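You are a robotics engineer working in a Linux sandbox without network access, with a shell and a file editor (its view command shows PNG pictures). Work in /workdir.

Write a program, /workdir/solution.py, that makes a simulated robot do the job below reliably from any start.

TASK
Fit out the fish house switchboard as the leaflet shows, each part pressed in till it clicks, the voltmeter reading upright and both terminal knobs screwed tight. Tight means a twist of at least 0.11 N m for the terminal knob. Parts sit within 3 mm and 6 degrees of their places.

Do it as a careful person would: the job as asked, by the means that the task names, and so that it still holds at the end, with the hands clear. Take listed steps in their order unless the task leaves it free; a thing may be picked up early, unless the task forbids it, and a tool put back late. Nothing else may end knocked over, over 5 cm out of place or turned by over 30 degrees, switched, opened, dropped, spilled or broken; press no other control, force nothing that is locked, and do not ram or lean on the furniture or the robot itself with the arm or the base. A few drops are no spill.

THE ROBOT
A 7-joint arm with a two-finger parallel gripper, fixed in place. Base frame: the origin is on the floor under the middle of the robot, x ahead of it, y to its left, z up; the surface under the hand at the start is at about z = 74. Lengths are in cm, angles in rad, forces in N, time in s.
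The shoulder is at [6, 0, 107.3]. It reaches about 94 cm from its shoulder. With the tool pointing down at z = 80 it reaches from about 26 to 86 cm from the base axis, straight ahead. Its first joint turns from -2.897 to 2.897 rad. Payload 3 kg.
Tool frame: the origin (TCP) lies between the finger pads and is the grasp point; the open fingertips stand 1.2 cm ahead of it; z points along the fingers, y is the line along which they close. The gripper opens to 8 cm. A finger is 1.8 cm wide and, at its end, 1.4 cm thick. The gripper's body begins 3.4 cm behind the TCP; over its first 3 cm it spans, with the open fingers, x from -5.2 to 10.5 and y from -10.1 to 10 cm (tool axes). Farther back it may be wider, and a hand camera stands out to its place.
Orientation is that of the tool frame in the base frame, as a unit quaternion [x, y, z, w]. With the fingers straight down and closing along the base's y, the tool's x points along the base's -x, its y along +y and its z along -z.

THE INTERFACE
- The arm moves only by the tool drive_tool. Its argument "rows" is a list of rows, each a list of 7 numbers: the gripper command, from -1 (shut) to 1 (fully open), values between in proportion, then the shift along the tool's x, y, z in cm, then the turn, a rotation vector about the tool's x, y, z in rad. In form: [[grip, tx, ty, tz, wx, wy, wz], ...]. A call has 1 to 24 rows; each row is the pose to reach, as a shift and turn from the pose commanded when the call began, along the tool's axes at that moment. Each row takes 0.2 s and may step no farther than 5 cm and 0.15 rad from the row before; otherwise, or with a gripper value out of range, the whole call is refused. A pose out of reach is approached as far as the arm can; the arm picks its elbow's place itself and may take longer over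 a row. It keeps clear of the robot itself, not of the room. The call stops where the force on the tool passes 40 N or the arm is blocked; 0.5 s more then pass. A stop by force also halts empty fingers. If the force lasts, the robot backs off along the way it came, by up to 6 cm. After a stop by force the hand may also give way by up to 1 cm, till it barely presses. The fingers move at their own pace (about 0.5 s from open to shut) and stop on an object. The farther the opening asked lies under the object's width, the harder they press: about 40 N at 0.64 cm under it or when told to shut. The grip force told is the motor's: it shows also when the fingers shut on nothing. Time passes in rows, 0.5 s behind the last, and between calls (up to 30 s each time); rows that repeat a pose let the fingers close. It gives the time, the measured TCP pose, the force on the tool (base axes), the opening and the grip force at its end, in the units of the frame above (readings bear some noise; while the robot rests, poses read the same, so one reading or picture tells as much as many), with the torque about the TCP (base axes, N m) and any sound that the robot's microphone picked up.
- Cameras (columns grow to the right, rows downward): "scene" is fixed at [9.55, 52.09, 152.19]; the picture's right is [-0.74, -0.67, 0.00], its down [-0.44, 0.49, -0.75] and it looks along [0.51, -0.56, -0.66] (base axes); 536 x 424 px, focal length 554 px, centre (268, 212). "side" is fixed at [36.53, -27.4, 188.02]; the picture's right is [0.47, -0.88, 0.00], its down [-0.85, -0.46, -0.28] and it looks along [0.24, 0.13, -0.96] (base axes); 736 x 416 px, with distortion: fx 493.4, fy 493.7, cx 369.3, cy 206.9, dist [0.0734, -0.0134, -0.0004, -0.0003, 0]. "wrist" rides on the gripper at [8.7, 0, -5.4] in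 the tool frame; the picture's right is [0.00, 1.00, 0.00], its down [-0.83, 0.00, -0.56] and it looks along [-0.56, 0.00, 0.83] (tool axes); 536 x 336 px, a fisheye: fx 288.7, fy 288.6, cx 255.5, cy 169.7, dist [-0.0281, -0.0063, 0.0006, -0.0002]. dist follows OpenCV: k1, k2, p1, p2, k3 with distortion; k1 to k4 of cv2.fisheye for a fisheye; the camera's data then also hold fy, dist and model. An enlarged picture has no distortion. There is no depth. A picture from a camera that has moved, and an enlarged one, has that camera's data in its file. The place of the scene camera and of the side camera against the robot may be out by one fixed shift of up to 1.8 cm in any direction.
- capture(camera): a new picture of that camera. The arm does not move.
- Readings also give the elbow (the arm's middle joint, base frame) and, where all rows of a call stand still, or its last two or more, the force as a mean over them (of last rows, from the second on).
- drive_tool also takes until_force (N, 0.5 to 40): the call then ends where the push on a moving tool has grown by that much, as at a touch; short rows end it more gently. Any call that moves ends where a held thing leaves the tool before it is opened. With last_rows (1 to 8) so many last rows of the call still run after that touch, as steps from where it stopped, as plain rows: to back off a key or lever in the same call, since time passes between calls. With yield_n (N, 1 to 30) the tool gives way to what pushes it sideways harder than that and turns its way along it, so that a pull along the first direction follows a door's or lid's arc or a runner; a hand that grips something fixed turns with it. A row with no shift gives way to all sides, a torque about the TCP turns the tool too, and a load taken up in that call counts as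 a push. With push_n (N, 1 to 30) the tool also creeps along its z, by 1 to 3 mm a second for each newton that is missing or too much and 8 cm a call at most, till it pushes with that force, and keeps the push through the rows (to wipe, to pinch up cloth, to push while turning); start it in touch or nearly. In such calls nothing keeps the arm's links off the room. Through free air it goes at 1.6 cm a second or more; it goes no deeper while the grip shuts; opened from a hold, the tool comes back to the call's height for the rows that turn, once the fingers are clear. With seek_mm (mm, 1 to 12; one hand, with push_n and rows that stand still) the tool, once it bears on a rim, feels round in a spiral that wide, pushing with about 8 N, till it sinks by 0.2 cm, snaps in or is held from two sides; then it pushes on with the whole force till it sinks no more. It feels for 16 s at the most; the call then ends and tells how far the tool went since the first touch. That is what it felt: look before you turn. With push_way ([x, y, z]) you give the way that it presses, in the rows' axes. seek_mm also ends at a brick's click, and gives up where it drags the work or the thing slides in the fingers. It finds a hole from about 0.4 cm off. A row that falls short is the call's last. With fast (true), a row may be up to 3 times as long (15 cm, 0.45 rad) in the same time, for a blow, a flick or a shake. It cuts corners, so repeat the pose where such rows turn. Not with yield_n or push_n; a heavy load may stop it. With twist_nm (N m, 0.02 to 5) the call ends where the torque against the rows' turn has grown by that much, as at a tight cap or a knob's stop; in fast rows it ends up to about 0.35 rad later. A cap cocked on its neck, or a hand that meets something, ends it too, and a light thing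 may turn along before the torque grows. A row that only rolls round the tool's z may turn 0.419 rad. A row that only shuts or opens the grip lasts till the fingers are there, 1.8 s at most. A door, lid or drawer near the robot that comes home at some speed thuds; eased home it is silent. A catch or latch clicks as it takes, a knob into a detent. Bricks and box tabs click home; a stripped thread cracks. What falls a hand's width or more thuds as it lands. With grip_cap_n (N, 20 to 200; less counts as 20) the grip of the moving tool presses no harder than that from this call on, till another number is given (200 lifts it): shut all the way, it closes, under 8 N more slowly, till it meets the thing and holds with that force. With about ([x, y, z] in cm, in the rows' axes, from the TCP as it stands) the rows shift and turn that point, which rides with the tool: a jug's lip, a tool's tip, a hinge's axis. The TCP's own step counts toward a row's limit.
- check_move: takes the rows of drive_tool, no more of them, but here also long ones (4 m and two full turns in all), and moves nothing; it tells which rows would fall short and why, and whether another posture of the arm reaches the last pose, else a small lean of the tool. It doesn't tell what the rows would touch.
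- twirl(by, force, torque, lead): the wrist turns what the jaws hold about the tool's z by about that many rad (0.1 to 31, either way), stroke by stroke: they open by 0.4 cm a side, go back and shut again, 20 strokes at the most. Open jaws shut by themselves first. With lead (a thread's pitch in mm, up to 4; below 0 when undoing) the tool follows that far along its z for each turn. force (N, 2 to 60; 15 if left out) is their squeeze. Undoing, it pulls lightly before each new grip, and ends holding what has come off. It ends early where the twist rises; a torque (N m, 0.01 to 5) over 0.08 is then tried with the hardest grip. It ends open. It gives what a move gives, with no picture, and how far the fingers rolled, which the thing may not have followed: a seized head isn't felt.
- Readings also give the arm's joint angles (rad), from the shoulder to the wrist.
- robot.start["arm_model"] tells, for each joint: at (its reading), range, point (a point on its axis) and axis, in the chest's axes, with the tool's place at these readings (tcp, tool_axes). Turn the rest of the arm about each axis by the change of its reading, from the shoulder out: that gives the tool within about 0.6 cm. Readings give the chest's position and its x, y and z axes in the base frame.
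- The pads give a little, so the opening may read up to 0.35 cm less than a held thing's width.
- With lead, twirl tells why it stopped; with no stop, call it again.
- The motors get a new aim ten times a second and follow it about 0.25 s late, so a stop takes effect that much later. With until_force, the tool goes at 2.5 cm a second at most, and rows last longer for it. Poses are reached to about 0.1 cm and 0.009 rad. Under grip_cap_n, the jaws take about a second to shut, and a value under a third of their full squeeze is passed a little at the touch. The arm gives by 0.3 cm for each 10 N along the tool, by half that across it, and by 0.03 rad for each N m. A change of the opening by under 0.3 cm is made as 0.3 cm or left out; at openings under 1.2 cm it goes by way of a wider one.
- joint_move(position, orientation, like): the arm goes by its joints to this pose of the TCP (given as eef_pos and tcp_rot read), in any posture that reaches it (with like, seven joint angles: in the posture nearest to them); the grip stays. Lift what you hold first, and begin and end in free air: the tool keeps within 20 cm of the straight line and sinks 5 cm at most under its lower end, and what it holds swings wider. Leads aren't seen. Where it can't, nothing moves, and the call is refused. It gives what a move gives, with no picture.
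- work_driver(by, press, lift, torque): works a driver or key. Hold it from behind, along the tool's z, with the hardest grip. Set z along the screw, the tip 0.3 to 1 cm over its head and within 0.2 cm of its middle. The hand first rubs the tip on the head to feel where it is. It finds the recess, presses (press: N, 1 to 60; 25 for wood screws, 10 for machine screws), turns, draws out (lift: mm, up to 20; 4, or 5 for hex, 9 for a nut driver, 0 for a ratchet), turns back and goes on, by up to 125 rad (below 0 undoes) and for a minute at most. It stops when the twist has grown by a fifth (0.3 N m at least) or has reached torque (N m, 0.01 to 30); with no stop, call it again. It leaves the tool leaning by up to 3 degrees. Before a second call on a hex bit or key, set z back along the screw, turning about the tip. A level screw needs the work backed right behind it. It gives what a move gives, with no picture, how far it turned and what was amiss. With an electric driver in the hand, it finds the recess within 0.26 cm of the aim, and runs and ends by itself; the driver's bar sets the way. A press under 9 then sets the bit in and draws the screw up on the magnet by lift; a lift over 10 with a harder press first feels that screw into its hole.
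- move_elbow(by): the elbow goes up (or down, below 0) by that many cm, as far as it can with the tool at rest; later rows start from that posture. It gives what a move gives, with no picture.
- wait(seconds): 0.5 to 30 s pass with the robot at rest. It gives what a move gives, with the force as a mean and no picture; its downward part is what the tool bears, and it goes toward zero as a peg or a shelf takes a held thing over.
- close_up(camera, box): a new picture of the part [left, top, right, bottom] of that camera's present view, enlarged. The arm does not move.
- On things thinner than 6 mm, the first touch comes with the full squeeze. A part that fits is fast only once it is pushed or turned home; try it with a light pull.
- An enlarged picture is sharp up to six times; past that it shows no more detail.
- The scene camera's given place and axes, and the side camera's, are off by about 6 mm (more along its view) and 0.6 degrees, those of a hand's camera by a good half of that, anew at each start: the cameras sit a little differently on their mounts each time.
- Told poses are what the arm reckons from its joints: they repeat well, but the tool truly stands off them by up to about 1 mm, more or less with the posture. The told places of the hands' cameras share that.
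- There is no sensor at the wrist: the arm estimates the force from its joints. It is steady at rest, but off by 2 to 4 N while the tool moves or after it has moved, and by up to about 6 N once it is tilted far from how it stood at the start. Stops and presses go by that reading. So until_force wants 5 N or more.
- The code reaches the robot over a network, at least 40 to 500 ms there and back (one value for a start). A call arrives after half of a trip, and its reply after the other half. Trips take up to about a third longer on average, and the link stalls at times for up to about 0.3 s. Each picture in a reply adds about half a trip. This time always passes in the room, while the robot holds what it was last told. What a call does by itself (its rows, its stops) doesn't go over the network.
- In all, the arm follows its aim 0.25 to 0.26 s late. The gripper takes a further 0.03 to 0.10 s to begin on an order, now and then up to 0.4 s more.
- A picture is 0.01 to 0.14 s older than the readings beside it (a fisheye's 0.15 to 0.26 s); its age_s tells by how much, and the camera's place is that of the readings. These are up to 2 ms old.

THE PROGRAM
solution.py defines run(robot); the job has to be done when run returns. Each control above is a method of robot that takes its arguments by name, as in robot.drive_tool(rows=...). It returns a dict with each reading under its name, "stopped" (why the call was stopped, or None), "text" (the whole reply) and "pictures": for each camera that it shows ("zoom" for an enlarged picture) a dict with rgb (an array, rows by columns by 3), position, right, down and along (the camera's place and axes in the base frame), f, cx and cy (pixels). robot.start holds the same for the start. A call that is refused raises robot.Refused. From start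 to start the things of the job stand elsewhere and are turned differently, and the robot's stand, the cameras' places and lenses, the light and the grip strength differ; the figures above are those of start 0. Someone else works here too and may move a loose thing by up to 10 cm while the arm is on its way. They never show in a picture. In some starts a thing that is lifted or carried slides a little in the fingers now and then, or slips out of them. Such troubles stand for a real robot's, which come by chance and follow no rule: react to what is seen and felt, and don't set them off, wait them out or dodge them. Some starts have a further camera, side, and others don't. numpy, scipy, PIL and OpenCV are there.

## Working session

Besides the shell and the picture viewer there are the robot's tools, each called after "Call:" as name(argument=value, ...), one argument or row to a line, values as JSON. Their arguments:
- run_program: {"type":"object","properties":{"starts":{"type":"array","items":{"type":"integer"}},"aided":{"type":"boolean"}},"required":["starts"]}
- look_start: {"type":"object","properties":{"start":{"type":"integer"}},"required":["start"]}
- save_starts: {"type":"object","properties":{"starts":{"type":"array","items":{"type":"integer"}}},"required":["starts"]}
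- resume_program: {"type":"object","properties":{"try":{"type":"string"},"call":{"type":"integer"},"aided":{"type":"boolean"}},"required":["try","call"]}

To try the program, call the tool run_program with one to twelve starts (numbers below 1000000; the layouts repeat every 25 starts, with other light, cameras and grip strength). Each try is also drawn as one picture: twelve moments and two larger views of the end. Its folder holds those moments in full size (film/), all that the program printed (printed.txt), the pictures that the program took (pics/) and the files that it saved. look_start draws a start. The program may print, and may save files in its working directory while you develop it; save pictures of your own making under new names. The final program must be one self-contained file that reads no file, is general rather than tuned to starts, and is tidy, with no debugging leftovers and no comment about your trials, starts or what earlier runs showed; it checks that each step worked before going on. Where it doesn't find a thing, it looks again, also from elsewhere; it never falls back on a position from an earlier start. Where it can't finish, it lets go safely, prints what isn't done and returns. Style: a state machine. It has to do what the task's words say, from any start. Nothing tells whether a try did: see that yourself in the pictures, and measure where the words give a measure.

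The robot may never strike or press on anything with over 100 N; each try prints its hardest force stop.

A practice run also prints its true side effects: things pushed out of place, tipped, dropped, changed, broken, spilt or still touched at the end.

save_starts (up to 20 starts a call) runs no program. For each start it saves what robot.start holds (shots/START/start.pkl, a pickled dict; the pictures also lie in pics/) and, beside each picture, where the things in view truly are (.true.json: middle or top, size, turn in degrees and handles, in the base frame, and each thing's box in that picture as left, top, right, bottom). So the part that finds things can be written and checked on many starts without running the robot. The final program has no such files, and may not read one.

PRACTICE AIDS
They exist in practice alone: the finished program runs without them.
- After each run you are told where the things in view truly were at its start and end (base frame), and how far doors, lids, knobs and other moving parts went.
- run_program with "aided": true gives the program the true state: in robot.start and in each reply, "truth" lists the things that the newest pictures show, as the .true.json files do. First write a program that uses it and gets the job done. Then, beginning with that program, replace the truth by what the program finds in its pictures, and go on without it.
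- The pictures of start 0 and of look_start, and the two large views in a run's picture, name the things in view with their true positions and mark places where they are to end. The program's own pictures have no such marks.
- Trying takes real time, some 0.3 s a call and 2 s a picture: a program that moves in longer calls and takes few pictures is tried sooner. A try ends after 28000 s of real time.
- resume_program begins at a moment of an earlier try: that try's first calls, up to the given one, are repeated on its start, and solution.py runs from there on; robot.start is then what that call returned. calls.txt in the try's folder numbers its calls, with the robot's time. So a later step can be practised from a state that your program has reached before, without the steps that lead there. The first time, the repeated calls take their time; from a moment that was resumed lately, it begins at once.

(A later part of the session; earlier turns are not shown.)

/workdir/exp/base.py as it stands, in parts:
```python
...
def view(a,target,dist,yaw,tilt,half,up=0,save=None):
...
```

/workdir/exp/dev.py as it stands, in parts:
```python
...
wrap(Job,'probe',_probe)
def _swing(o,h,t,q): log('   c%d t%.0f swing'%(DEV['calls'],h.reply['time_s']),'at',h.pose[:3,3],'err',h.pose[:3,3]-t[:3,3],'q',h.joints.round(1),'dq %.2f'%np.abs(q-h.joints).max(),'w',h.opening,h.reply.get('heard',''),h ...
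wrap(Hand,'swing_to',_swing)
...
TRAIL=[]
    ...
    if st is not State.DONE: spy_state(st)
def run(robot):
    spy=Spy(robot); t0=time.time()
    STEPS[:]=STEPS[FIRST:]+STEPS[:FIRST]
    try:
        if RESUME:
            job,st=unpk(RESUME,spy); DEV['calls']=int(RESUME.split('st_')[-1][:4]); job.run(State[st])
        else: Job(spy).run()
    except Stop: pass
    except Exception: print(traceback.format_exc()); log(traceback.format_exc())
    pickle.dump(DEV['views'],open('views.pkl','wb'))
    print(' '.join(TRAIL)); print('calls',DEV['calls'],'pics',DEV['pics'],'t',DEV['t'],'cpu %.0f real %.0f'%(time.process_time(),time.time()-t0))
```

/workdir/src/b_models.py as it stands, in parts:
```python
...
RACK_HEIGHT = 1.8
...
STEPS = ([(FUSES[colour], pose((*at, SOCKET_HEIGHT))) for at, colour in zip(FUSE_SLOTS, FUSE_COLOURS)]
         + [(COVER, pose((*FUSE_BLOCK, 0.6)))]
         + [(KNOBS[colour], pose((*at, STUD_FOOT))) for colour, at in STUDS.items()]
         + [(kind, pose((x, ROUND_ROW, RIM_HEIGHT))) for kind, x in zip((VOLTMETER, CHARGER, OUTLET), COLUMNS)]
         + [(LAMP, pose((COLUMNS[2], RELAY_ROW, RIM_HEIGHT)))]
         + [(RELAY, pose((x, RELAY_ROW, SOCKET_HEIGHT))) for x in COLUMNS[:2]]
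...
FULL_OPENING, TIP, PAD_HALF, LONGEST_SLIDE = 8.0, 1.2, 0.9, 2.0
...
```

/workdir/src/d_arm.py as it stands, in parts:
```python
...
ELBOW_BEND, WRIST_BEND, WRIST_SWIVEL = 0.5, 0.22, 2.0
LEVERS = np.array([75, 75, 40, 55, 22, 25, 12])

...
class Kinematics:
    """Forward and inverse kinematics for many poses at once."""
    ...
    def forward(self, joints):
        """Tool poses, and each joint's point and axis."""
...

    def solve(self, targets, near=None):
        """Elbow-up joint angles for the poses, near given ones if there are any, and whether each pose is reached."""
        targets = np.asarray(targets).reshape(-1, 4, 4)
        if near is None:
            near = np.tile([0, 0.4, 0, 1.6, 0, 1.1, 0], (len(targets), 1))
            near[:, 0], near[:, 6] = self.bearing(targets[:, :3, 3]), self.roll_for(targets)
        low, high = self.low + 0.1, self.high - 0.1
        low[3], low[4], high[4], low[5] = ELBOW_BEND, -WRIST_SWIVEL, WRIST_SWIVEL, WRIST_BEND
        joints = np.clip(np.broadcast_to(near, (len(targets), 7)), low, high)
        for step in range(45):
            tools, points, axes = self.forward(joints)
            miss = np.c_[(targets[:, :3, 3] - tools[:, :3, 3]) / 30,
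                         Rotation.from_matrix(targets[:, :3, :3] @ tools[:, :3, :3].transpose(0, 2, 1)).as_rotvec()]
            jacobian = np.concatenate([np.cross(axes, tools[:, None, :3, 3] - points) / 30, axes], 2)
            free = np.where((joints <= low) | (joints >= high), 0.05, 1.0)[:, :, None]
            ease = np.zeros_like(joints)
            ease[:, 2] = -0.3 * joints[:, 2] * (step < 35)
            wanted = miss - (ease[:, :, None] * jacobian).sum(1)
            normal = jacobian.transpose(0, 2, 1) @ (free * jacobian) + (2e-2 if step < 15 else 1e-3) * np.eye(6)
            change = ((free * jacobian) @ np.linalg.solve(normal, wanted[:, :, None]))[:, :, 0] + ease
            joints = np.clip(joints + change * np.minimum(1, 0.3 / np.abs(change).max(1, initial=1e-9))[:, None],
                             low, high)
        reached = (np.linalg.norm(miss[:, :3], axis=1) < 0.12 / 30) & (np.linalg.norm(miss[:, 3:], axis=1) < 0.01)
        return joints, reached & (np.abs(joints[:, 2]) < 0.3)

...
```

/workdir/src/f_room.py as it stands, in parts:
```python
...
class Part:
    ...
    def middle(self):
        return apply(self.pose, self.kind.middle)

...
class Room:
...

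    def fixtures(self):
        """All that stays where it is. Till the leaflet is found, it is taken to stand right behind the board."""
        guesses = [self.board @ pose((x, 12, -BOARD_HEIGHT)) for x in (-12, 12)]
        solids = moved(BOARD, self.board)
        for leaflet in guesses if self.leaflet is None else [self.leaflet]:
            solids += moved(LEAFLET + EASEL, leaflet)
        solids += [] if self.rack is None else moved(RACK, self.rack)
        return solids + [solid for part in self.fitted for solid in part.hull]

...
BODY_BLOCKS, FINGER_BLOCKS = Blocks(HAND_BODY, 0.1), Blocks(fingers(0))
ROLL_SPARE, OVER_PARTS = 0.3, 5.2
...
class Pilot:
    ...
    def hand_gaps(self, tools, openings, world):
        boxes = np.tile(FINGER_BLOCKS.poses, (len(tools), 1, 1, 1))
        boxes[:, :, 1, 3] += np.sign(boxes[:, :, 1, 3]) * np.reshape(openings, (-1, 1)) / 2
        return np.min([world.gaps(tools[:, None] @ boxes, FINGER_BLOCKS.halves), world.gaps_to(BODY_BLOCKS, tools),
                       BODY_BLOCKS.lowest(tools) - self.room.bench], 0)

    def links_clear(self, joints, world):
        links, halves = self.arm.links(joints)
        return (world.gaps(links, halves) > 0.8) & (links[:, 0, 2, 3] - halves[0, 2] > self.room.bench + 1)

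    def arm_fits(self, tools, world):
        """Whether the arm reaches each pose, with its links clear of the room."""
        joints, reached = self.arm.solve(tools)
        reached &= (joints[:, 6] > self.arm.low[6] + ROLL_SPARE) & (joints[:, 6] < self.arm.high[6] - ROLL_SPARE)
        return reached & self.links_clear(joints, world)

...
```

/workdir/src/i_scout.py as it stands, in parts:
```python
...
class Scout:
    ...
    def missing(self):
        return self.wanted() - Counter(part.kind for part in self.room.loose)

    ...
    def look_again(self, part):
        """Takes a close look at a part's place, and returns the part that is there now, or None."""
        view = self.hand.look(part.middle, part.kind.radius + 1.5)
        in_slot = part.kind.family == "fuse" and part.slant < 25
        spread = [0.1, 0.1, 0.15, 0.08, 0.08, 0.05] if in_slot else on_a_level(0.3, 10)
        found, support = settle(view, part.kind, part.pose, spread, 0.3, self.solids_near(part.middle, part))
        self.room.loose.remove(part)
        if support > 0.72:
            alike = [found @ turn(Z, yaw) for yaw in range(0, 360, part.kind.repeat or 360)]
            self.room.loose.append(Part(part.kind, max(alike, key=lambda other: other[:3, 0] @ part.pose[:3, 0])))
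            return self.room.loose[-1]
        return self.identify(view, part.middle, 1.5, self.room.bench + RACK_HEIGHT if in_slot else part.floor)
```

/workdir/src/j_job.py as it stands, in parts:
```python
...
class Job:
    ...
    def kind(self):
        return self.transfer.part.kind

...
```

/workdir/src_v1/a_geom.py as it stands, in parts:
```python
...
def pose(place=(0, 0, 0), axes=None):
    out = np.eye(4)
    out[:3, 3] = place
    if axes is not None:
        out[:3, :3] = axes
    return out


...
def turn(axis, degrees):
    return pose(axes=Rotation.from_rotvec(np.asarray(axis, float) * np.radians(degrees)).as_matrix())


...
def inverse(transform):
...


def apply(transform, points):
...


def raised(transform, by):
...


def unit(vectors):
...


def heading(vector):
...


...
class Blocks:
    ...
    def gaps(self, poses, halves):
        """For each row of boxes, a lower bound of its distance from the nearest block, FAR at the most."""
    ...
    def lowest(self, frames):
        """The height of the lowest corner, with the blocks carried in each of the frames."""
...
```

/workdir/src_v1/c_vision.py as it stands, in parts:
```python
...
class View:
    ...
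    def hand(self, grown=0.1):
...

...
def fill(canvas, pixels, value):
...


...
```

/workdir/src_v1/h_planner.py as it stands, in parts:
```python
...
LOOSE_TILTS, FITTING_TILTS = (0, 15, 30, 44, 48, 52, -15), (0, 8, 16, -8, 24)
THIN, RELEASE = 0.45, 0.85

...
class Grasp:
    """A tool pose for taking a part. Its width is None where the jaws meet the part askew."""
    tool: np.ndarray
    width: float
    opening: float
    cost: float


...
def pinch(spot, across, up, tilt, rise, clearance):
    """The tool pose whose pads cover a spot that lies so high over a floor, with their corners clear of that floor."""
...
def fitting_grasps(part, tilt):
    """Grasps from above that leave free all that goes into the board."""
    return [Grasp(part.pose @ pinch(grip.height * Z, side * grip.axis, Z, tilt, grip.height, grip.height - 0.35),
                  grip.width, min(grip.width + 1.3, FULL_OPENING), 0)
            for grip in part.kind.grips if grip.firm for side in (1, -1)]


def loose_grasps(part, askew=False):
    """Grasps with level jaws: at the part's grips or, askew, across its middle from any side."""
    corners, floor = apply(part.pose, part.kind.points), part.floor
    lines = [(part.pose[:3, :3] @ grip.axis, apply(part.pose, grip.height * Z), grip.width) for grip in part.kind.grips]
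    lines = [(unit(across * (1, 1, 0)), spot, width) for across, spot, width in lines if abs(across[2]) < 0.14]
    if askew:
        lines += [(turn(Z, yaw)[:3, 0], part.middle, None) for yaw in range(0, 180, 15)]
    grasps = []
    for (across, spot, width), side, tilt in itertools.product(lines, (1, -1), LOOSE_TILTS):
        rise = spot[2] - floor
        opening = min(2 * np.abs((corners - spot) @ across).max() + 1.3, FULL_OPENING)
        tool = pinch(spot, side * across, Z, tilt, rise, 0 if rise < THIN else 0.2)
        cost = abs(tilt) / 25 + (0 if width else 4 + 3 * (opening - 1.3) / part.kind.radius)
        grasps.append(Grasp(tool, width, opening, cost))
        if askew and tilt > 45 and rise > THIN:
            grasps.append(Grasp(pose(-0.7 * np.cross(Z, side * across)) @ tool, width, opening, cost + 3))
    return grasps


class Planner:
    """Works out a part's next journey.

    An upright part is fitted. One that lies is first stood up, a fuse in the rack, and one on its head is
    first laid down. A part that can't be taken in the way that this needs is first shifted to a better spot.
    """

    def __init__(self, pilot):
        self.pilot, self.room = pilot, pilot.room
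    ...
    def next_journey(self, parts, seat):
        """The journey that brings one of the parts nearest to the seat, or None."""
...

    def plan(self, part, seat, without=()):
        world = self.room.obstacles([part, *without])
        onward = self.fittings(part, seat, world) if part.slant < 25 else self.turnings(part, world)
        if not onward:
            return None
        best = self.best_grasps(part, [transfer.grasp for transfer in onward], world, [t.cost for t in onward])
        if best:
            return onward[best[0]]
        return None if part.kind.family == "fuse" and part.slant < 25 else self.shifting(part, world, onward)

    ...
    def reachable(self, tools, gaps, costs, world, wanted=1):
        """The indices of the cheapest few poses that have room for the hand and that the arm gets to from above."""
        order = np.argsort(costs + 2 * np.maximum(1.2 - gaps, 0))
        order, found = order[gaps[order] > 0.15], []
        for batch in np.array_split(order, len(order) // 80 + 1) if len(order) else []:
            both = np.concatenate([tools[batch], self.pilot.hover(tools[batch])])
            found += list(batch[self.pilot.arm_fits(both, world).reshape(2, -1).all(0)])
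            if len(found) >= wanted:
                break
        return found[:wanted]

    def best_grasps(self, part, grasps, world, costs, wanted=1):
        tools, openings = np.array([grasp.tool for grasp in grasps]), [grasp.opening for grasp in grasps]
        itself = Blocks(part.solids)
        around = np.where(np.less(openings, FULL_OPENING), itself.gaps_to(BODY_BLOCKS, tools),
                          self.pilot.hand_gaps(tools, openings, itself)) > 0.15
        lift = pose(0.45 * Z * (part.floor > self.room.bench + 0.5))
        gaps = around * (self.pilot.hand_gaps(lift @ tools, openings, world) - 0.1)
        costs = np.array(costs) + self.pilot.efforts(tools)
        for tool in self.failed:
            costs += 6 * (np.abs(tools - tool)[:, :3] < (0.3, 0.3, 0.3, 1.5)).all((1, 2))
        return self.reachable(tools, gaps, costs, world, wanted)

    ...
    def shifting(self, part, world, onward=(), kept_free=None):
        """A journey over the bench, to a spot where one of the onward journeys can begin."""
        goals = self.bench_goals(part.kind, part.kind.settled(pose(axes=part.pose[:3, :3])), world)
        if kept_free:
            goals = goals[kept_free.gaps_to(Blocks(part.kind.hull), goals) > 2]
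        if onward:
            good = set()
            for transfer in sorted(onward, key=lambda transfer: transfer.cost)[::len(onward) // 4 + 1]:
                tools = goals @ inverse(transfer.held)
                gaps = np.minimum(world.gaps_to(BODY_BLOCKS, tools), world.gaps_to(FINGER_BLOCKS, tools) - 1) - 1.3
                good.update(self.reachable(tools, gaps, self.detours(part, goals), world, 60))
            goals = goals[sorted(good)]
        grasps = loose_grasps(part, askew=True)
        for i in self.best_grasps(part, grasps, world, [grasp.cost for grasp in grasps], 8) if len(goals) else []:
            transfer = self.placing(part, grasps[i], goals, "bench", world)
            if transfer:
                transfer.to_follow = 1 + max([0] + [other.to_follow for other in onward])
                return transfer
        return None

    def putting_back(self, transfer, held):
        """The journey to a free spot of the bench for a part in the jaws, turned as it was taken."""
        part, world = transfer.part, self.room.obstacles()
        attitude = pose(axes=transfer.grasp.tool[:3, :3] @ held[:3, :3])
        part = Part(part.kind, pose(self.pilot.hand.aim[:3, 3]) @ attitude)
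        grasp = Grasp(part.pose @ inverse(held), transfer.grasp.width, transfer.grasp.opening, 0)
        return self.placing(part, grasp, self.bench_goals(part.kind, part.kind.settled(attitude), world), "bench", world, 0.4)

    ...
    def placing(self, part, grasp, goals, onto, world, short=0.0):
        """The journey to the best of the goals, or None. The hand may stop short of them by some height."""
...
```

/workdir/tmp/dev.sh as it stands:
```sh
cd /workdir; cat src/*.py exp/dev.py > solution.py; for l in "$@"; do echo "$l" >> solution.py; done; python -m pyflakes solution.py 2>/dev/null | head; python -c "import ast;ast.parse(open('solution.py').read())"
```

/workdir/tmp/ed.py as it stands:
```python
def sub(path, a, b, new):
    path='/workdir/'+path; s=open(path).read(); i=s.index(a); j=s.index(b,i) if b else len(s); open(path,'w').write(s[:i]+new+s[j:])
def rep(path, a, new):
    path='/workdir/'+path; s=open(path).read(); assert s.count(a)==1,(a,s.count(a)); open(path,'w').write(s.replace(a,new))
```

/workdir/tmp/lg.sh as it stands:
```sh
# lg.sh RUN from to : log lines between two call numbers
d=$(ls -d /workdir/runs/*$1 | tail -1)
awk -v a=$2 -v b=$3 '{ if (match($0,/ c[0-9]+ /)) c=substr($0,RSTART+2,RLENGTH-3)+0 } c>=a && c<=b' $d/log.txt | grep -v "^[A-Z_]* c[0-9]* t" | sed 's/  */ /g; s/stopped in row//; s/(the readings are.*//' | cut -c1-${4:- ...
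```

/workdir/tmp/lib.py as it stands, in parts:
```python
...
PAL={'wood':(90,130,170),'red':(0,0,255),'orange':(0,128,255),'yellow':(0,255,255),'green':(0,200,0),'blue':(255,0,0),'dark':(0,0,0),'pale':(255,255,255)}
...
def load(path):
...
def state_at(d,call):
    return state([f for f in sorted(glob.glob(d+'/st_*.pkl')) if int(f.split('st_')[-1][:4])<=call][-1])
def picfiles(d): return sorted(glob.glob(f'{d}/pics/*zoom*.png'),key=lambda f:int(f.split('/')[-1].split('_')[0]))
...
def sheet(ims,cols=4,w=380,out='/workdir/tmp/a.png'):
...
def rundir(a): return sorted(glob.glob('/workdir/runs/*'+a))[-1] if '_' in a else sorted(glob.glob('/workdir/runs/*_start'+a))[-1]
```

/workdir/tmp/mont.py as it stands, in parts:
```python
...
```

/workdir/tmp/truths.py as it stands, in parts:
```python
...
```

```bash
cd /workdir/tmp; cat > t.py <<'EOF'
from ed import sub, rep
rep('exp/dev.py',"def _swing(o,h,t,q):","def _swing(o,h,t,q,*a):")
rep('exp/dev.py',"except Exception: print(traceback.format_exc()); log","except Exception: print(traceback.format_exc()[-400:]); log")
rep('exp/dev.py',"def run(robot):","""_print=print
def print(*a):
    if a[0]=='Not fitted:': TRAIL.append('NF' if 'NF' not in TRAIL else '.')
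    else: _print(*a)
def run(robot):""")
EOF
python t.py; cd ..; sh tmp/lg.sh 025_start4 283 318; echo; sh tmp/lg.sh 025_start6 72 100
```

```text
 c283 t473 rows 2 at [ 51.95 -34.27 81.24] err [ 0.15 -0.17 1.31] 0.4 F [-2.7 1.8 28.6] w 0.4 M [0.01 0.15 0.05] 
 c284 t474 rows 2 at [ 51.93 -34.28 80.84] err [ 0.22 -0.25 1.3 ] 0.6 F [-0.6 0.9 28.1] w 0.4 M [-0.19 0.33 -0.01] snap 
 c285 t475 rows 1 at [ 51.94 -34.28 80.84] err [0.01 0. 0. ] 0.2 F [3. 0.6 2.5] w 0.4 
 c286 t477 rows 1 at [ 51.94 -34.28 80.84] err [0.01 0. 0. ] 0.2 F [2.9 0.4 1.8] w 1.3 
 c287 t478 rows 1 at [ 51.89 -34.27 83.49] err [-0.04 0.01 -0.08] 0.2 F [1. 0.9 0.6] w 1.3 
 press -> CHECK
 >> 4 yellow fuse [ 42.22 -34.27 74.14] sl89 y-24 -> bench [ 43.74 -44.86 74.15] tilt -15 width None
 c288 t480 rows 1 at [ 51.91 -34.28 83.53] err [-0.02 0. -0.04] 0.2 F [0.9 0.4 1.5] w 3.7 
 c289 t482 swing at [ 42.26 -34.29 82.5 ] err [ 0.05 -0. 0.01] q [-0.8 0.3 0. 2.4 0.5 0.5 -2.1] dq 0.01 w 3.7 
 c290 t483 rows 1 at [ 42.26 -34.27 80.49] err [ 0.05 0.02 -0. ] 0.3 F [ 2.2 -1. 3.1] w 3.7 
 c292 look v53 [ 42.22 -34.27 74.14] 2.8596323032349593
 recognise at [ 42.22 -34.27 74.14] -> None
 look_again yellow fuse [ 42.22 -34.27 74.14] sl89 y-24 -> None 0.01
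 c293 t487 rows 1 at [ 42.25 -34.27 80.51] err [0.04 0.02 0.02] 0.3 F [ 2.3 -1.1 3.2] w 8.0 
 c294 t490 swing at [ 46.14 -30.18 95.52] err [ 0.03 -0.03 0. ] q [-0.5 0.1 -0. 2.3 -0.5 0.9 -1. ] dq 0.03 w 8.0 
 c296 look v54
 c297 look v55 [ 62.22 -52.89 74.9 ] 3.1357885938532823
 recognise at [ 62.22 -52.89 74.9 ] -> None
 c298 look v56 [ 40.68 -26.22 74.9 ] 3
 recognise at [ 40.68 -26.22 74.9 ] -> yellow fuse [ 40.63 -26.07 74.14] sl89 y-23
 >> 4 yellow fuse [ 40.63 -26.07 74.14] sl89 y-23 -> bench [ 37.84 -50.68 74.15] tilt 15 width 1.88
 c299 t497 rows 1 at [ 46.14 -30.17 95.51] err [ 0.03 -0.02 -0.01] 0.2 F [0.4 1.2 1.8] w 3.19 
 c300 t499 swing at [ 41.25 -26.36 80.48] err [-0.07 -0.01 -0.01] q [-0.6 0.3 -0. 2.4 -0.1 0.7 -0.1] dq 0.03 w 3.19 
 c302 look v57 [ 40.63 -26.07 74.14] 2.8596323032349593
 look_again yellow fuse [ 40.63 -26.07 74.14] sl89 y-23 -> yellow fuse [ 40.6 -26.06 74.14] sl89 y-23 0.97
 c303 t502 rows 1 at [ 41.28 -26.36 80.51] err [ 0. -0.01 0.02] 0.2 F [2.7 0.4 2.3] w 3.19 
 c304 t505 rows 5u at [ 41.28 -26.35 75.56] err [ 0. -0. 0.02] 0.2 F [1. 0.7 1. ] w 3.19 
 c305 t507 rows 2 at [ 41.29 -26.35 75.35] err [ 0.01 -0. 0.26] 0.0 F [-1.8 2.9 10.3] w 3.19 M [ 0.02 -0.15 -0.07] 
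 c306 t508 rows 1 at [ 41.28 -26.36 75.36] err [ 0. -0.01 -0.01] 0.1 F [0.6 0.8 1.6] w 3.19 
 c307 t509 rows 1 at [ 41.28 -26.35 75.36] err [ 0. -0. -0.01] 0.1 F [0.7 1. 1.2] w 1.78 
 c308 t510 rows 2 at [ 41.28 -26.33 81.25] err [0. 0.02 0.04] 0.1 F [-0.8 0.8 1.2] w 1.78 
 c309 t512 rows 1 at [ 41.22 -26.33 83.15] err [-0.06 0.02 -0.06] 0.2 F [1.3 0.3 0.5] w 1.78 
 c310 t513 swing at [ 41.49 -29.92 83.18] err [ 2.7 21.16 -0.03] q [-0.6 0.3 -0. 2.3 -0.1 0.8 -0.2] dq 0.53 w 0.0 the held thing left the tool; the commanded pose is now the measured one
 c311 t515 rows 1 at [ 41.85 -29.33 83.36] err [0.36 0.59 0.18] 0.5 F [2.6 1. 0.7] w 8.0 
 c312 t517 swing at [ 47.02 -30.92 95.52] err [-0.05 -0. 0. ] q [-0.6 0.3 -0. 2. -0.2 1.3 -0.3] dq 0.02 w 8.0 
 c314 look v58
 c315 look v59 [ 46.99 -29.03 74.9 ] 3
 recognise at [ 46.99 -29.03 74.9 ] -> yellow fuse [ 47.07 -29.08 74.84] sl0 y45
 c316 t522 swing at [ 65.51 -37.38 97.71] err [ 0. -0.01 -0.03] q [-0.6 0.6 -0. 1.5 0. 1.1 -0.6] dq 0.01 w 8.0 
 c318 look v60

 c72 t130 rows 7 at [ 54.45 -14.93 77.27] err [-0.02 -0. 0.11] 0.2 F [-0.2 1.7 5.3] w 1.78 
 probe -> True [0. 0.12 0.26]
 c73 t131 rows 1 at [ 54.46 -14.93 77.28] err [0.01 0. 0.01] 0.2 F [0.4 1.6 2.6] w 1.78 
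 c74 t133 rows 1 at [ 54.46 -14.93 77.28] err [0.01 0. 0.01] 0.2 F [0.6 1.8 2.2] w 3.19 
 c75 t134 rows 1 at [ 54.43 -14.93 80.01] err [-0.02 0. 0.01] 0.2 F [0. 0.6 2. ] w 3.19 
 >> 0 red fuse [ 53.12 -14.93 75.97] sl0 y-90 -> board [63.69 -0.07 79.53] tilt 0 width 0.48
 c76 t136 rows 1 at [ 54.44 -14.92 82.02] err [-0.01 0.01 0.02] 0.2 F [-1.4 1.2 1.4] w 1.78 
 c77 t139 swing at [ 53.1 -14.93 81.98] err [-0.02 0. -0.02] q [-0.3 0.3 0. 2.4 -0. 0.4 -1.9] dq 0.01 w 1.78 
 c78 t140 rows 1 at [ 53.16 -14.92 80.33] err [0.04 0.01 0.03] 0.3 F [0.2 2. 0.9] w 1.78 
 c80 look v33 [ 53.12 -14.93 75.97] 2.8596323032349593
 look_again red fuse [ 53.12 -14.93 75.97] sl0 y-90 -> red fuse [ 53.22 -14.93 76.01] sl2 y-89 1.00
 c81 t143 rows 1 at [ 53.22 -14.88 80.33] err [-0.04 0.05 -0.02] 0.3 F [-0.2 0.9 1.2] w 1.78 
 c82 t146 rows 4u at [ 53.21 -14.9 77.13] err [-0.05 0.03 0.01] 0.2 F [1.7 0.2 2.5] w 1.8 
 c83 t147 rows 1 at [ 53.24 -14.9 77.13] err [-0.02 0.03 0.01] 0.2 F [1.7 0.6 2.6] w 0.41 
 c84 t148 rows 2 at [ 53.19 -14.91 81.91] err [-0.07 0.02 0.04] 0.2 F [ 0.9 0.9 -1. ] w 0.41 
 c85 t150 rows 1 at [ 53.2 -14.91 83.88] err [-0.06 0.02 0.01] 0.2 F [ 1.6 -0.6 0.9] w 0.0 STOP  1: the held thing left the tool; the commanded pose is now the measured one
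 c86 t151 rows 1 at [ 53.2 -14.91 83.88] err [0. 0. 0.] 0.0 F [ 1.6 -0.8 0.9] w 7.99 
 c87 t153 swing at [51.95 -9.37 95.49] err [-0.03 0.01 -0.03] q [-0.1 -0.1 -0. 2.5 -0.7 0.7 -1.4] dq 0.01 w 7.99 
 c89 look v34
 c90 look v35 [ 52.88 -11.24 74.9 ] 3
 recognise at [ 52.88 -11.24 74.9 ] -> red fuse [ 53.08 -11.06 74.85] sl90 y-133
 >> 0 red fuse [77.06 -0.58 74.14] sl89 y21 -> bench [ 62.93 -24.15 74.25] tilt 15 width 1.88
 c91 t159 rows 1 at [51.96 -9.36 95.5 ] err [-0.02 0.02 -0.02] 0.2 F [ 0.6 -0.2 -0.1] w 3.2 
 c92 t162 swing at [77.67 -0.26 80.49] err [-0.08 0.05 -0. ] q [ 0. 1. 0. 1.1 -0.1 1.2 -0.3] dq 0.01 w 3.2 
 c94 look v36 [77.06 -0.58 74.14] 2.8596323032349593
 look_again red fuse [77.06 -0.58 74.14] sl89 y21 -> red fuse [76.94 -0.55 74.14] sl89 y21 0.97
 c95 t166 rows 1 at [77.67 -0.28 80.51] err [0.04 0.01 0.02] 0.2 F [1. 0.4 1.8] w 3.2 
 c96 t168 rows 5u at [77.61 -0.25 75.51] err [-0.02 0.04 -0.03] 0.3 F [0.4 1.1 1.2] w 3.2 
 c97 t170 rows 2 at [77.6 -0.26 75.41] err [-0.03 0.03 0.32] 0.3 F [-3.1 2. 8.1] w 3.2 M [-0.18 0.07 0.28] 
 c98 t171 rows 1 at [77.59 -0.26 75.41] err [-0.04 0.03 -0.02] 0.3 F [0.3 2.1 2. ] w 3.2 
 c99 t172 rows 1 at [77.61 -0.26 75.42] err [-0.02 0.03 -0.01] 0.4 F [0.4 2.1 2.1] w 1.78 
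 c100 t174 rows 2 at [77.57 -0.29 81.13] err [-0.06 -0. -0.07] 0.2 F [0.1 0.4 0.5] w 1.78 
```

```bash
cd /workdir/tmp; cat > pl.py <<'EOF'
from lib import *
def topview(j,out=None,extra=()):
    room=j.room; im=np.full((560,900,3),235,np.uint8); B=inverse(room.board)
    px=lambda P:(apply(B,P)[:,:2]*(7,-7)+(450,250))
    for s in room.fixtures():
        if not s.is_print: cv2.polylines(im,[cv2.convexHull(px(s.points).astype(np.int32))],1,(120,120,120))
    for p in room.loose:
        for s in p.solids:
            if not s.is_print: fill(im,px(s.points),PAL.get(s.paint,(170,170,170)))
    sh=px(j.hand.arm.shoulder[None])[0].astype(int)
    for r in (40,72,85): cv2.circle(im,tuple(sh),r*7,(200,150,150))
    for s in extra: cv2.polylines(im,[cv2.convexHull(px(s.points).astype(np.int32))],1,(0,120,0))
    return im
if __name__=='__main__':
    ims=[]
    for a in sys.argv[1:]:
        r,c=a.split('@'); j=state_at(rundir(r),int(c)); k,seat=STEPS[len(j.room.fitted)]
        print(a,k.name,[(apply(inverse(j.room.board),p.middle).round(1),round(p.slant),round(np.linalg.norm(p.middle[:2]-(6,0)))) for p in j.room.loose if p.kind is k],'missing',[x.name for x in j.scout.missing()])
        ims.append(topview(j))
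    sheet(ims,2,750)
EOF
python pl.py 025_start4@318 025_start6@266 025_start5@300 025_start13@416; grep -c . ../runs/025_start13/log.txt; grep "recognise" ../runs/025_start13/log.txt | grep -i "knob\|None" | head; grep "recognise" ../runs/025_start5/log.txt | grep -i "fuse\|None" | head -30
```

```text
025_start4@318 yellow fuse [] missing ['yellow fuse', 'blue fuse', 'fuse cover', 'red knob', 'black knob', 'voltmeter', 'USB charger', 'power outlet', 'lamp', 'relay', 'green rocker', 'blue rocker', 'red rocker']
025_start6@266 red fuse [] missing ['red fuse', 'yellow fuse', 'blue fuse', 'fuse cover', 'red knob', 'black knob', 'voltmeter', 'USB charger', 'power outlet', 'lamp', 'relay', 'green rocker', 'blue rocker', 'red rocker']
025_start5@300 yellow fuse [(array([32.7, 24.6, -4. ]), 89, 84)] missing ['yellow fuse']
025_start13@416 red knob [] missing ['red knob', 'black knob', 'voltmeter', 'USB charger', 'power outlet', 'lamp', 'relay', 'green rocker', 'blue rocker', 'red rocker']
773
    recognise at [70.34 -8.22 74.92] -> black knob [70.36 -8.28 74.81] sl0 y-5
    recognise at [62.01 -3.71 74.92] -> red knob [62.05 -3.35 74.81] sl0 y-3
    recognise at [31.33 63.64 74.92] -> None
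    recognise at [37.17 73.38 74.92] -> None
    recognise at [37.51 77.43 74.92] -> None
    recognise at [92.58 34.53 74.92] -> None
    recognise at [70.29 -8.21 74.92] -> None
    recognise at [ 63.61 -14.76  74.92] -> None
    recognise at [70.25 -8.23 74.92] -> black knob [70.37 -8.21 74.81] sl0 y-12
    recognise at [61.91 -3.75 74.92] -> red knob [62.08 -3.3  74.82] sl0 y-4
    recognise at [76.22 -1.72 74.92] -> fuse cover [76.17 -1.45 75.12] sl0 y114
    recognise at [ 65.59 -25.54  74.92] -> blue fuse [ 65.78 -25.52  74.15] sl89 y-101
    recognise at [ 88.14 -14.16  74.92] -> yellow fuse [ 88.6  -14.61  74.15] sl89 y69
    recognise at [43.85 16.76 74.92] -> blue fuse [43.89 17.52 74.15] sl89 y-98
    recognise at [42.79  8.17 74.92] -> red fuse [42.75  8.6  74.16] sl89 y127
    recognise at [41.14 -8.77 74.92] -> red fuse [41.03 -8.61 74.15] sl89 y39
    recognise at [ 56.65 -21.94  74.92] -> yellow fuse [ 56.6  -22.3   74.15] sl89 y44
    recognise at [ 53.21 -13.37  74.92] -> None
    recognise at [86.42 45.21 74.92] -> None
    recognise at [74.22  5.89 74.92] -> None
    recognise at [74.21 10.05 74.92] -> None
    recognise at [74.2   3.88 74.92] -> None
    recognise at [68.69  2.23 74.92] -> None
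    recognise at [ 55.11 -15.58  74.92] -> None
    recognise at [ 53.04 -12.97  74.92] -> None
    recognise at [ 52.99 -13.91  74.92] -> None
    recognise at [58.86  2.33 74.92] -> None
    recognise at [60.07  1.94 74.92] -> None
    recognise at [69.13  2.03 74.92] -> None
    recognise at [86.45 45.22 74.92] -> None
    recognise at [85.39 45.16 74.92] -> None
    recognise at [74.21  7.08 74.92] -> None
    recognise at [74.27 10.53 74.92] -> None
    recognise at [74.19  3.93 74.92] -> None
    recognise at [70.28  2.35 74.92] -> None
    recognise at [74.2  10.36 74.92] -> None
    recognise at [67.57  2.29 74.92] -> None
    recognise at [ 51.88 -12.73  74.92] -> None
    recognise at [ 55.12 -15.63  74.92] -> None
    recognise at [ 53.06 -13.07  74.92] -> None
```

View /workdir/tmp/a.png

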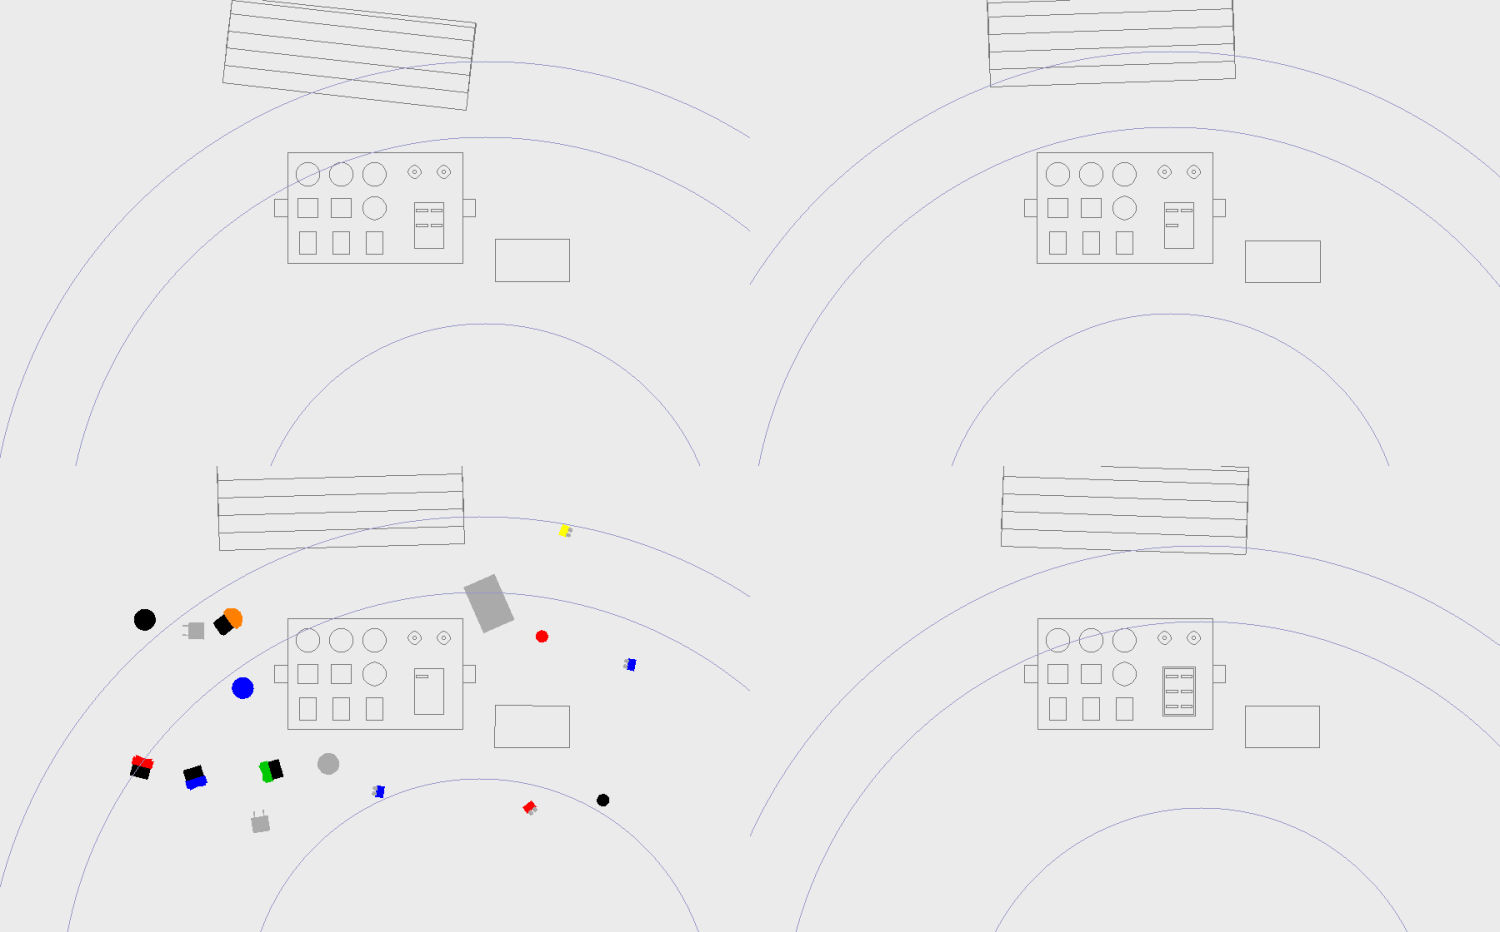

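```bash
cd /workdir/tmp; sed -i "s#^def state_at.*#def state_at(d,call,kind='choose'):#; s#glob.glob(d+'/st_\*.pkl')#glob.glob(d+'/st_*'+kind+'.pkl')#" lib.py; python pl.py 025_start4@318 025_start6@266 025_start5@130 025_start13@416; cd ..; sh tmp/lg.sh 025_start5 118 138
```

```text
025_start4@318 yellow fuse [(array([ 10.3, -10. ,  -3.3]), 0, 50)] missing []
025_start6@266 red fuse [(array([ 19. , -11.1,  -3.3]), 90, 48)] missing []
025_start5@130 yellow fuse [(array([32.7, 24.6, -4. ]), 89, 84), (array([ 31.2, -10.8,  -2.1]), 0, 49)] missing []
025_start13@416 red knob [(array([16.3, -6.9, -3.3]), 0, 56)] missing []
 c118 t156 rows 1 at [ 55.8 -29.29 75.45] err [-0.02 0.03 -0.01] 0.4 F [-0.3 1.2 -0.5] w 1.78 
 c119 t157 rows 2 at [ 55.87 -29.26 81.33] err [0.05 0.06 0.04] 0.2 F [-1.7 0.6 -3.3] w 1.78 
 c120 t158 rows 2 at [ 55.8 -29.27 86.6 ] err [-0.02 0.05 -0.08] 0.1 F [-0.8 1.6 -3.2] w 1.78 
 c121 t163 swing at [ 54.42 -13.1 86.64] err [ 0.03 0.07 -0.04] q [-0.2 0.5 -0. 1.9 -0.1 1.4 -3.3] dq 0.01 w 1.78 
 c122 t164 rows 2 at [ 54.42 -13.16 79.69] err [0.03 0.01 0.01] 0.3 F [-0.3 2. -0.9] w 1.78 
 c124 look v36 [ 53.19 -13.17 75.71] 7
 c125 t167 rows 7 at [ 54.37 -13.15 77.3 ] err [-0.02 0.02 0.12] 0.1 F [-1.4 1.8 1.4] w 1.78 
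 probe -> True [-0.02 -0.02 0.27]
 c126 t168 rows 1 at [ 54.38 -13.15 77.3 ] err [0.01 0. 0. ] 0.2 F [-0.4 1.5 -2.2] w 1.78 
 c127 t169 rows 1 at [ 54.38 -13.15 77.31] err [0.01 0. 0.01] 0.2 F [-1.2 1.3 -2.5] w 3.18 
 c128 t170 rows 1 at [ 54.32 -13.14 79.97] err [-0.05 0.01 -0.06] 0.2 F [-1.2 2.9 -4.4] w 3.18 
 >> 1 yellow fuse [ 53.19 -13.17 76. ] sl0 y-90 -> board [63.59 7.47 79.52] tilt -0 width 0.48
 c129 t171 rows 1 at [ 54.4 -13.17 82.02] err [ 0.03 -0.02 -0.01] 0.2 F [ 0.6 0.9 -3.5] w 1.78 
 c130 t174 swing at [ 53.21 -13.12 82.04] err [0.02 0.05 0.01] q [-0.2 0.3 -0. 2.4 0. 0.4 -1.9] dq 0.03 w 1.78 
 c131 t175 rows 1 at [ 53.22 -13.15 80.34] err [0.03 0.02 0.02] 0.2 F [-0.7 -1.8 -1.8] w 1.78 
 c133 look v37 [ 53.19 -13.17 76. ] 2.8596323032349593
 look_again yellow fuse [ 53.19 -13.17 76. ] sl0 y-90 -> yellow fuse [ 53.18 -13.21 75.92] sl2 y-90 1.00
 c134 t177 rows 1 at [ 53.13 -13.19 80.31] err [-0.02 0.02 -0.05] 0.3 F [ 0.5 -0.8 -0.1] w 1.78 
 c135 t179 rows 4u at [ 53.16 -13.2 77.08] err [0.01 0.01 0.05] 0.3 F [-2.3 -0.1 -0.5] w 1.78 STOP  4: the force on the tool changed by as much as was asked; the commanded pose now lies on t
 c136 t181 rows 1 at [ 53.22 -13.28 80.36] err [ 0.06 -0.08 0. ] 0.0 F [ 0.5 0.3 -1.1] w 1.78 
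 c137 t183 rows 1 at [ 53.14 -13.19 80.33] err [-0.02 0.01 -0.03] 0.0 F [ 0.1 -0.5 -0.8] w 7.98 
 c138 t185 swing at [51.74 -7.71 95.56] err [-0.03 0.01 0.03] q [-0.1 -0.1 0. 2.6 -0.7 0.7 -1.4] dq 0.02 w 7.98 
```

View /workdir/tmp/a.png

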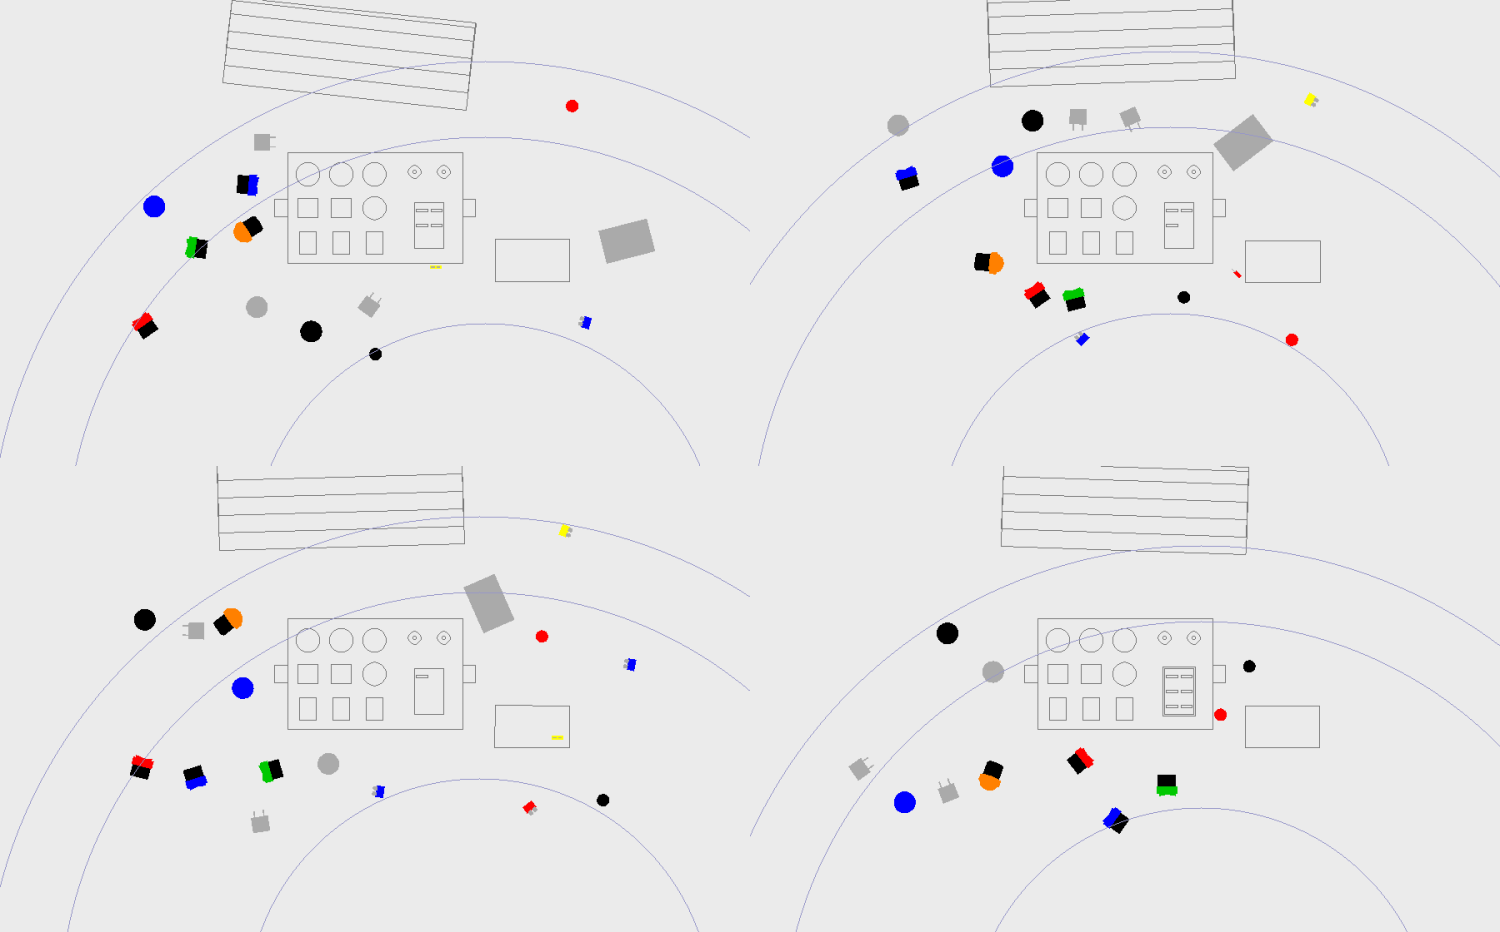

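```bash
cd /workdir/tmp
cat > t.py <<'EOF'
from ed import sub, rep
sub('src/h_planner.py','def loose_grasps(','class Planner:','''def loose_grasps(part, yaws=()):
    """Grasps with level jaws: at the part's grips and, askew, across its middle along the given headings."""
    corners, floor = apply(part.pose, part.kind.points), part.floor
    lines = [(part.pose[:3, :3] @ grip.axis, apply(part.pose, grip.height * Z), grip.width) for grip in part.kind.grips]
    lines = [(unit(across * (1, 1, 0)), spot, width) for across, spot, width in lines if abs(across[2]) < 0.14]
    lines += [(turn(Z, yaw)[:3, 0], part.middle, None) for yaw in yaws]
    grasps = []
    for (across, spot, width), side, tilt in itertools.product(lines, (1, -1), LOOSE_TILTS):
        rise = spot[2] - floor
        span = 2 * np.abs((corners - spot) @ across).max()
        tool = pinch(spot, side * across, Z, tilt, rise, 0 if rise < THIN else 0.2)
        cost = abs(tilt) / 25 + (0 if width else 4 + 3 * span / part.kind.radius)
        if span < FULL_OPENING - 0.5:
            grasps.append(Grasp(tool, spot, width, min(span + JAW_PLAY, FULL_OPENING), cost))
    return grasps


def scant_grasps(part, grasps):
    """The grasps with less play in the jaws, and shifted every way in which the pads' rims still catch the part."""
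    floor, top = part.floor, apply(part.pose, part.kind.points)[:, 2].max()
    can_rise = top - floor > 1.4 and not (part.kind.is_round and 25 < part.slant < 155)
    heights = np.arange(floor + 0.025, top, 0.05)
    scant = []
    for grasp, rise in itertools.product(grasps, (0, 1) if can_rise else (0,)):
        lifted = raised(grasp.tool, rise * (top - 0.8 - FINGER_BLOCKS.lowest(grasp.tool[None])[0]))
        ahead, line = np.cross(Z, lifted[:3, 1]), grasp.spot * (1, 1, 0) + np.outer(heights, Z)
        for shift in np.arange(-1.25, 1.3, 0.25):
            on_pad = (line - lifted[:3, 3] - shift * ahead) @ lifted[:3, :3]
            covered = 0.05 * ((np.abs(on_pad[:, 0]) < PAD_HALF - 0.1) & (np.abs(on_pad[:, 2]) < TIP - 0.05)).sum()
            if covered >= min(0.5, 0.45 * (top - floor)):
                scant.append(Grasp(pose(shift * ahead) @ lifted, grasp.spot, None if rise else grasp.width,
                                   grasp.opening - JAW_PLAY / 2, grasp.cost + 4 * abs(shift) + rise))
    return scant


''')
rep('src/h_planner.py',"THIN, RELEASE = 0.45, 0.85","THIN, JAW_PLAY, RELEASE = 0.45, 1.3, 0.85")
rep('src/h_planner.py','''"""A tool pose for taking a part. Its width is None where the jaws meet the part askew."""
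    tool: np.ndarray
''','''"""A tool pose for taking a part at some spot. Its width is None where the jaws meet the part askew."""
    tool: np.ndarray
    spot: np.ndarray
''')
rep('src/h_planner.py',"""                  grip.width, min(grip.width + 1.3, FULL_OPENING), 0)""","""                  apply(part.pose, grip.height * Z), grip.width, min(grip.width + JAW_PLAY, FULL_OPENING), 0)""")
rep('src/h_planner.py',"""        grasp = Grasp(part.pose @ inverse(held), transfer.grasp.width, transfer.grasp.opening, 0)""","""        grasp = Grasp(part.pose @ inverse(held), part.middle, transfer.grasp.width, transfer.grasp.opening, 0)""")
rep('src/h_planner.py',"""        return None if part.kind.family == "fuse" and part.slant < 25 else self.shifting(part, world, onward)""","""        return None if self.room.is_in_slot(part) else self.shifting(part, world, onward)""")
rep('src/f_room.py',"""    def fixtures(self):""","""    def is_in_slot(self, part):
        return part.kind.family == "fuse" and part.slant < 25 and abs(part.pose[2, 3] - self.bench - RACK_HEIGHT) < 0.4

    def fixtures(self):""")
sub('src/h_planner.py',"        grasps = loose_grasps(part, askew=True)","    def putting_back(",'''        grasps = loose_grasps(part, heading(self.room.board[:3, 0]) + np.arange(0, 180, 10))
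        for scant in (False, True) if len(goals) else ():
            grasps = scant_grasps(part, grasps) if scant else grasps
            for i in self.best_grasps(part, grasps, world, [grasp.cost for grasp in grasps], 8, 0 if scant else 0.15):
                transfer = self.placing(part, grasps[i], goals, "bench", world)
                if transfer:
                    transfer.to_follow = 1 + scant + max([0] + [other.to_follow for other in onward])
                    return transfer
        return None

''')
rep('src/h_planner.py',"def best_grasps(self, part, grasps, world, costs, wanted=1):","def best_grasps(self, part, grasps, world, costs, wanted=1, spare=0.15):")
rep('src/h_planner.py',"""        gaps = around * (self.pilot.hand_gaps(lift @ tools, openings, world) - 0.1)""","""        gaps = around * (self.pilot.hand_gaps(lift @ tools, openings, world) + 0.05 - spare)""")
rep('src/f_room.py',"""        joints, reached = self.arm.solve(tools)
        reached &= (joints[:, 6] > self.arm.low[6] + ROLL_SPARE) & (joints[:, 6] < self.arm.high[6] - ROLL_SPARE)
        return reached & self.links_clear(joints, world)""","""        joints, reached = self.arm.solve(tools)
        reached &= (joints[:, 6] > self.arm.low[6] + ROLL_SPARE) & (joints[:, 6] < self.arm.high[6] - ROLL_SPARE)
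        return reached & self.links_clear(joints, world)""")
rep('src/d_arm.py',"""    def solve(self, targets, near=None):""","""    def within_span(self, targets):
        \"\"\"A quick test of whether the arm is long enough for each pose.\"\"\"
        back = ((self.shoulder - targets[:, :3, 3])[:, None] @ targets[:, :3, :3])[:, 0]
        return np.hypot(np.hypot(back[:, 0], back[:, 1]) - WRIST_ASIDE, back[:, 2] + WRIST_BEHIND) < ARM_LENGTH

    def solve(self, targets, near=None):""")
rep('src/d_arm.py',"LEVERS = ","ARM_LENGTH, WRIST_BEHIND, WRIST_ASIDE = 72.2, 20.7, 8.8\nLEVERS = ")
rep('src/h_planner.py',"order, found = order[gaps[order] > 0.15], []","order, found = order[((gaps > 0.15) & self.pilot.arm.within_span(tools))[order]], []")
rep('src/i_scout.py',"""in_slot = part.kind.family == "fuse" and part.slant < 25
        spread = [0.1, 0.1, 0.15, 0.08, 0.08, 0.05]""","""in_slot = self.room.is_in_slot(part)
        spread = [0.1, 0.1, 0.02, 0.05, 0.05, 0.05]""")
EOF
python t.py; cat > hard.py <<'EOF'
from pl import *
def desc(t): return None if t is None else '%s %s>%s tilt %.0f w %s cost %.1f follow %d'%(t.part.kind.name,apply(inverse(j.room.board),t.part.middle).round(1),t.onto,np.degrees(np.arcsin(t.grasp.tool[2,0])),t.grasp.width,t.grasp.cost,t.to_follow)
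if __name__=='__main__':
  for a in sys.argv[1:]:
    r,c=a.split('@'); j=state_at(rundir(r),int(c)); k,seat=STEPS[len(j.room.fitted)]; t0=time.process_time()
    t=j.planner.next_journey([p for p in j.room.loose if p.kind is k],j.room.board@seat); print(a,desc(t),'%.1f s'%(time.process_time()-t0))
EOF
export OMP_NUM_THREADS=1; python hard.py 025_start4@318 025_start6@266 025_start13@416 018_start0@9999; python - <<'EOF'
from lib import *
st=pickle.load(open('/workdir/shots/0/start.pkl','rb')); a=Kinematics(st)
q=np.random.default_rng(0).uniform(a.low,a.high,(20000,7)); T,P,A=a.forward(q)
back=((a.shoulder-T[:,:3,3])[:,None]@T[:,:3,:3])[:,0]
print(np.hypot(np.hypot(back[:,0],back[:,1])-8.8,back[:,2]+20.7).max(), apply(inverse(T[0]),P[0,5]), np.linalg.norm(P[0,3]-P[0,1]),np.linalg.norm(P[0,3]-P[0,5]), a.points, a.axes)
EOF
```

```text
025_start4@318 yellow fuse [ 10.3 -10.   -3.3]>bench tilt 0 w 1.88 cost 3.0 follow 2 1.1 s
025_start6@266 None 0.1 s
025_start13@416 red knob [16.3 -6.9 -3.3]>bench tilt 0 w None cost 1.0 follow 2 2.3 s
018_start0@9999 red fuse [17.1 -3.1 -4. ]>bench tilt 0 w None cost 11.3 follow 3 0.4 s
71.93979837256134 [  8.67   1.54 -20.7 ] 32.65943172711235 39.27768483975644 [[  6.     0.   107.29]
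 [  6.     0.   107.29]
 [  1.15   7.56 137.59]
 [  5.24   0.79 139.93]
 [ 24.84 -31.31 128.62]
 [ 24.84 -31.31 128.62]
 [ 29.44 -38.82 117.92]] [[ 0.    0.    1.  ]
 [ 0.84  0.54  0.  ]
 [-0.15  0.24  0.96]
 [ 0.85  0.52  0.01]
 [ 0.46 -0.75 -0.48]
 [ 0.85  0.52 -0.  ]
 [-0.   -0.   -1.  ]]
```

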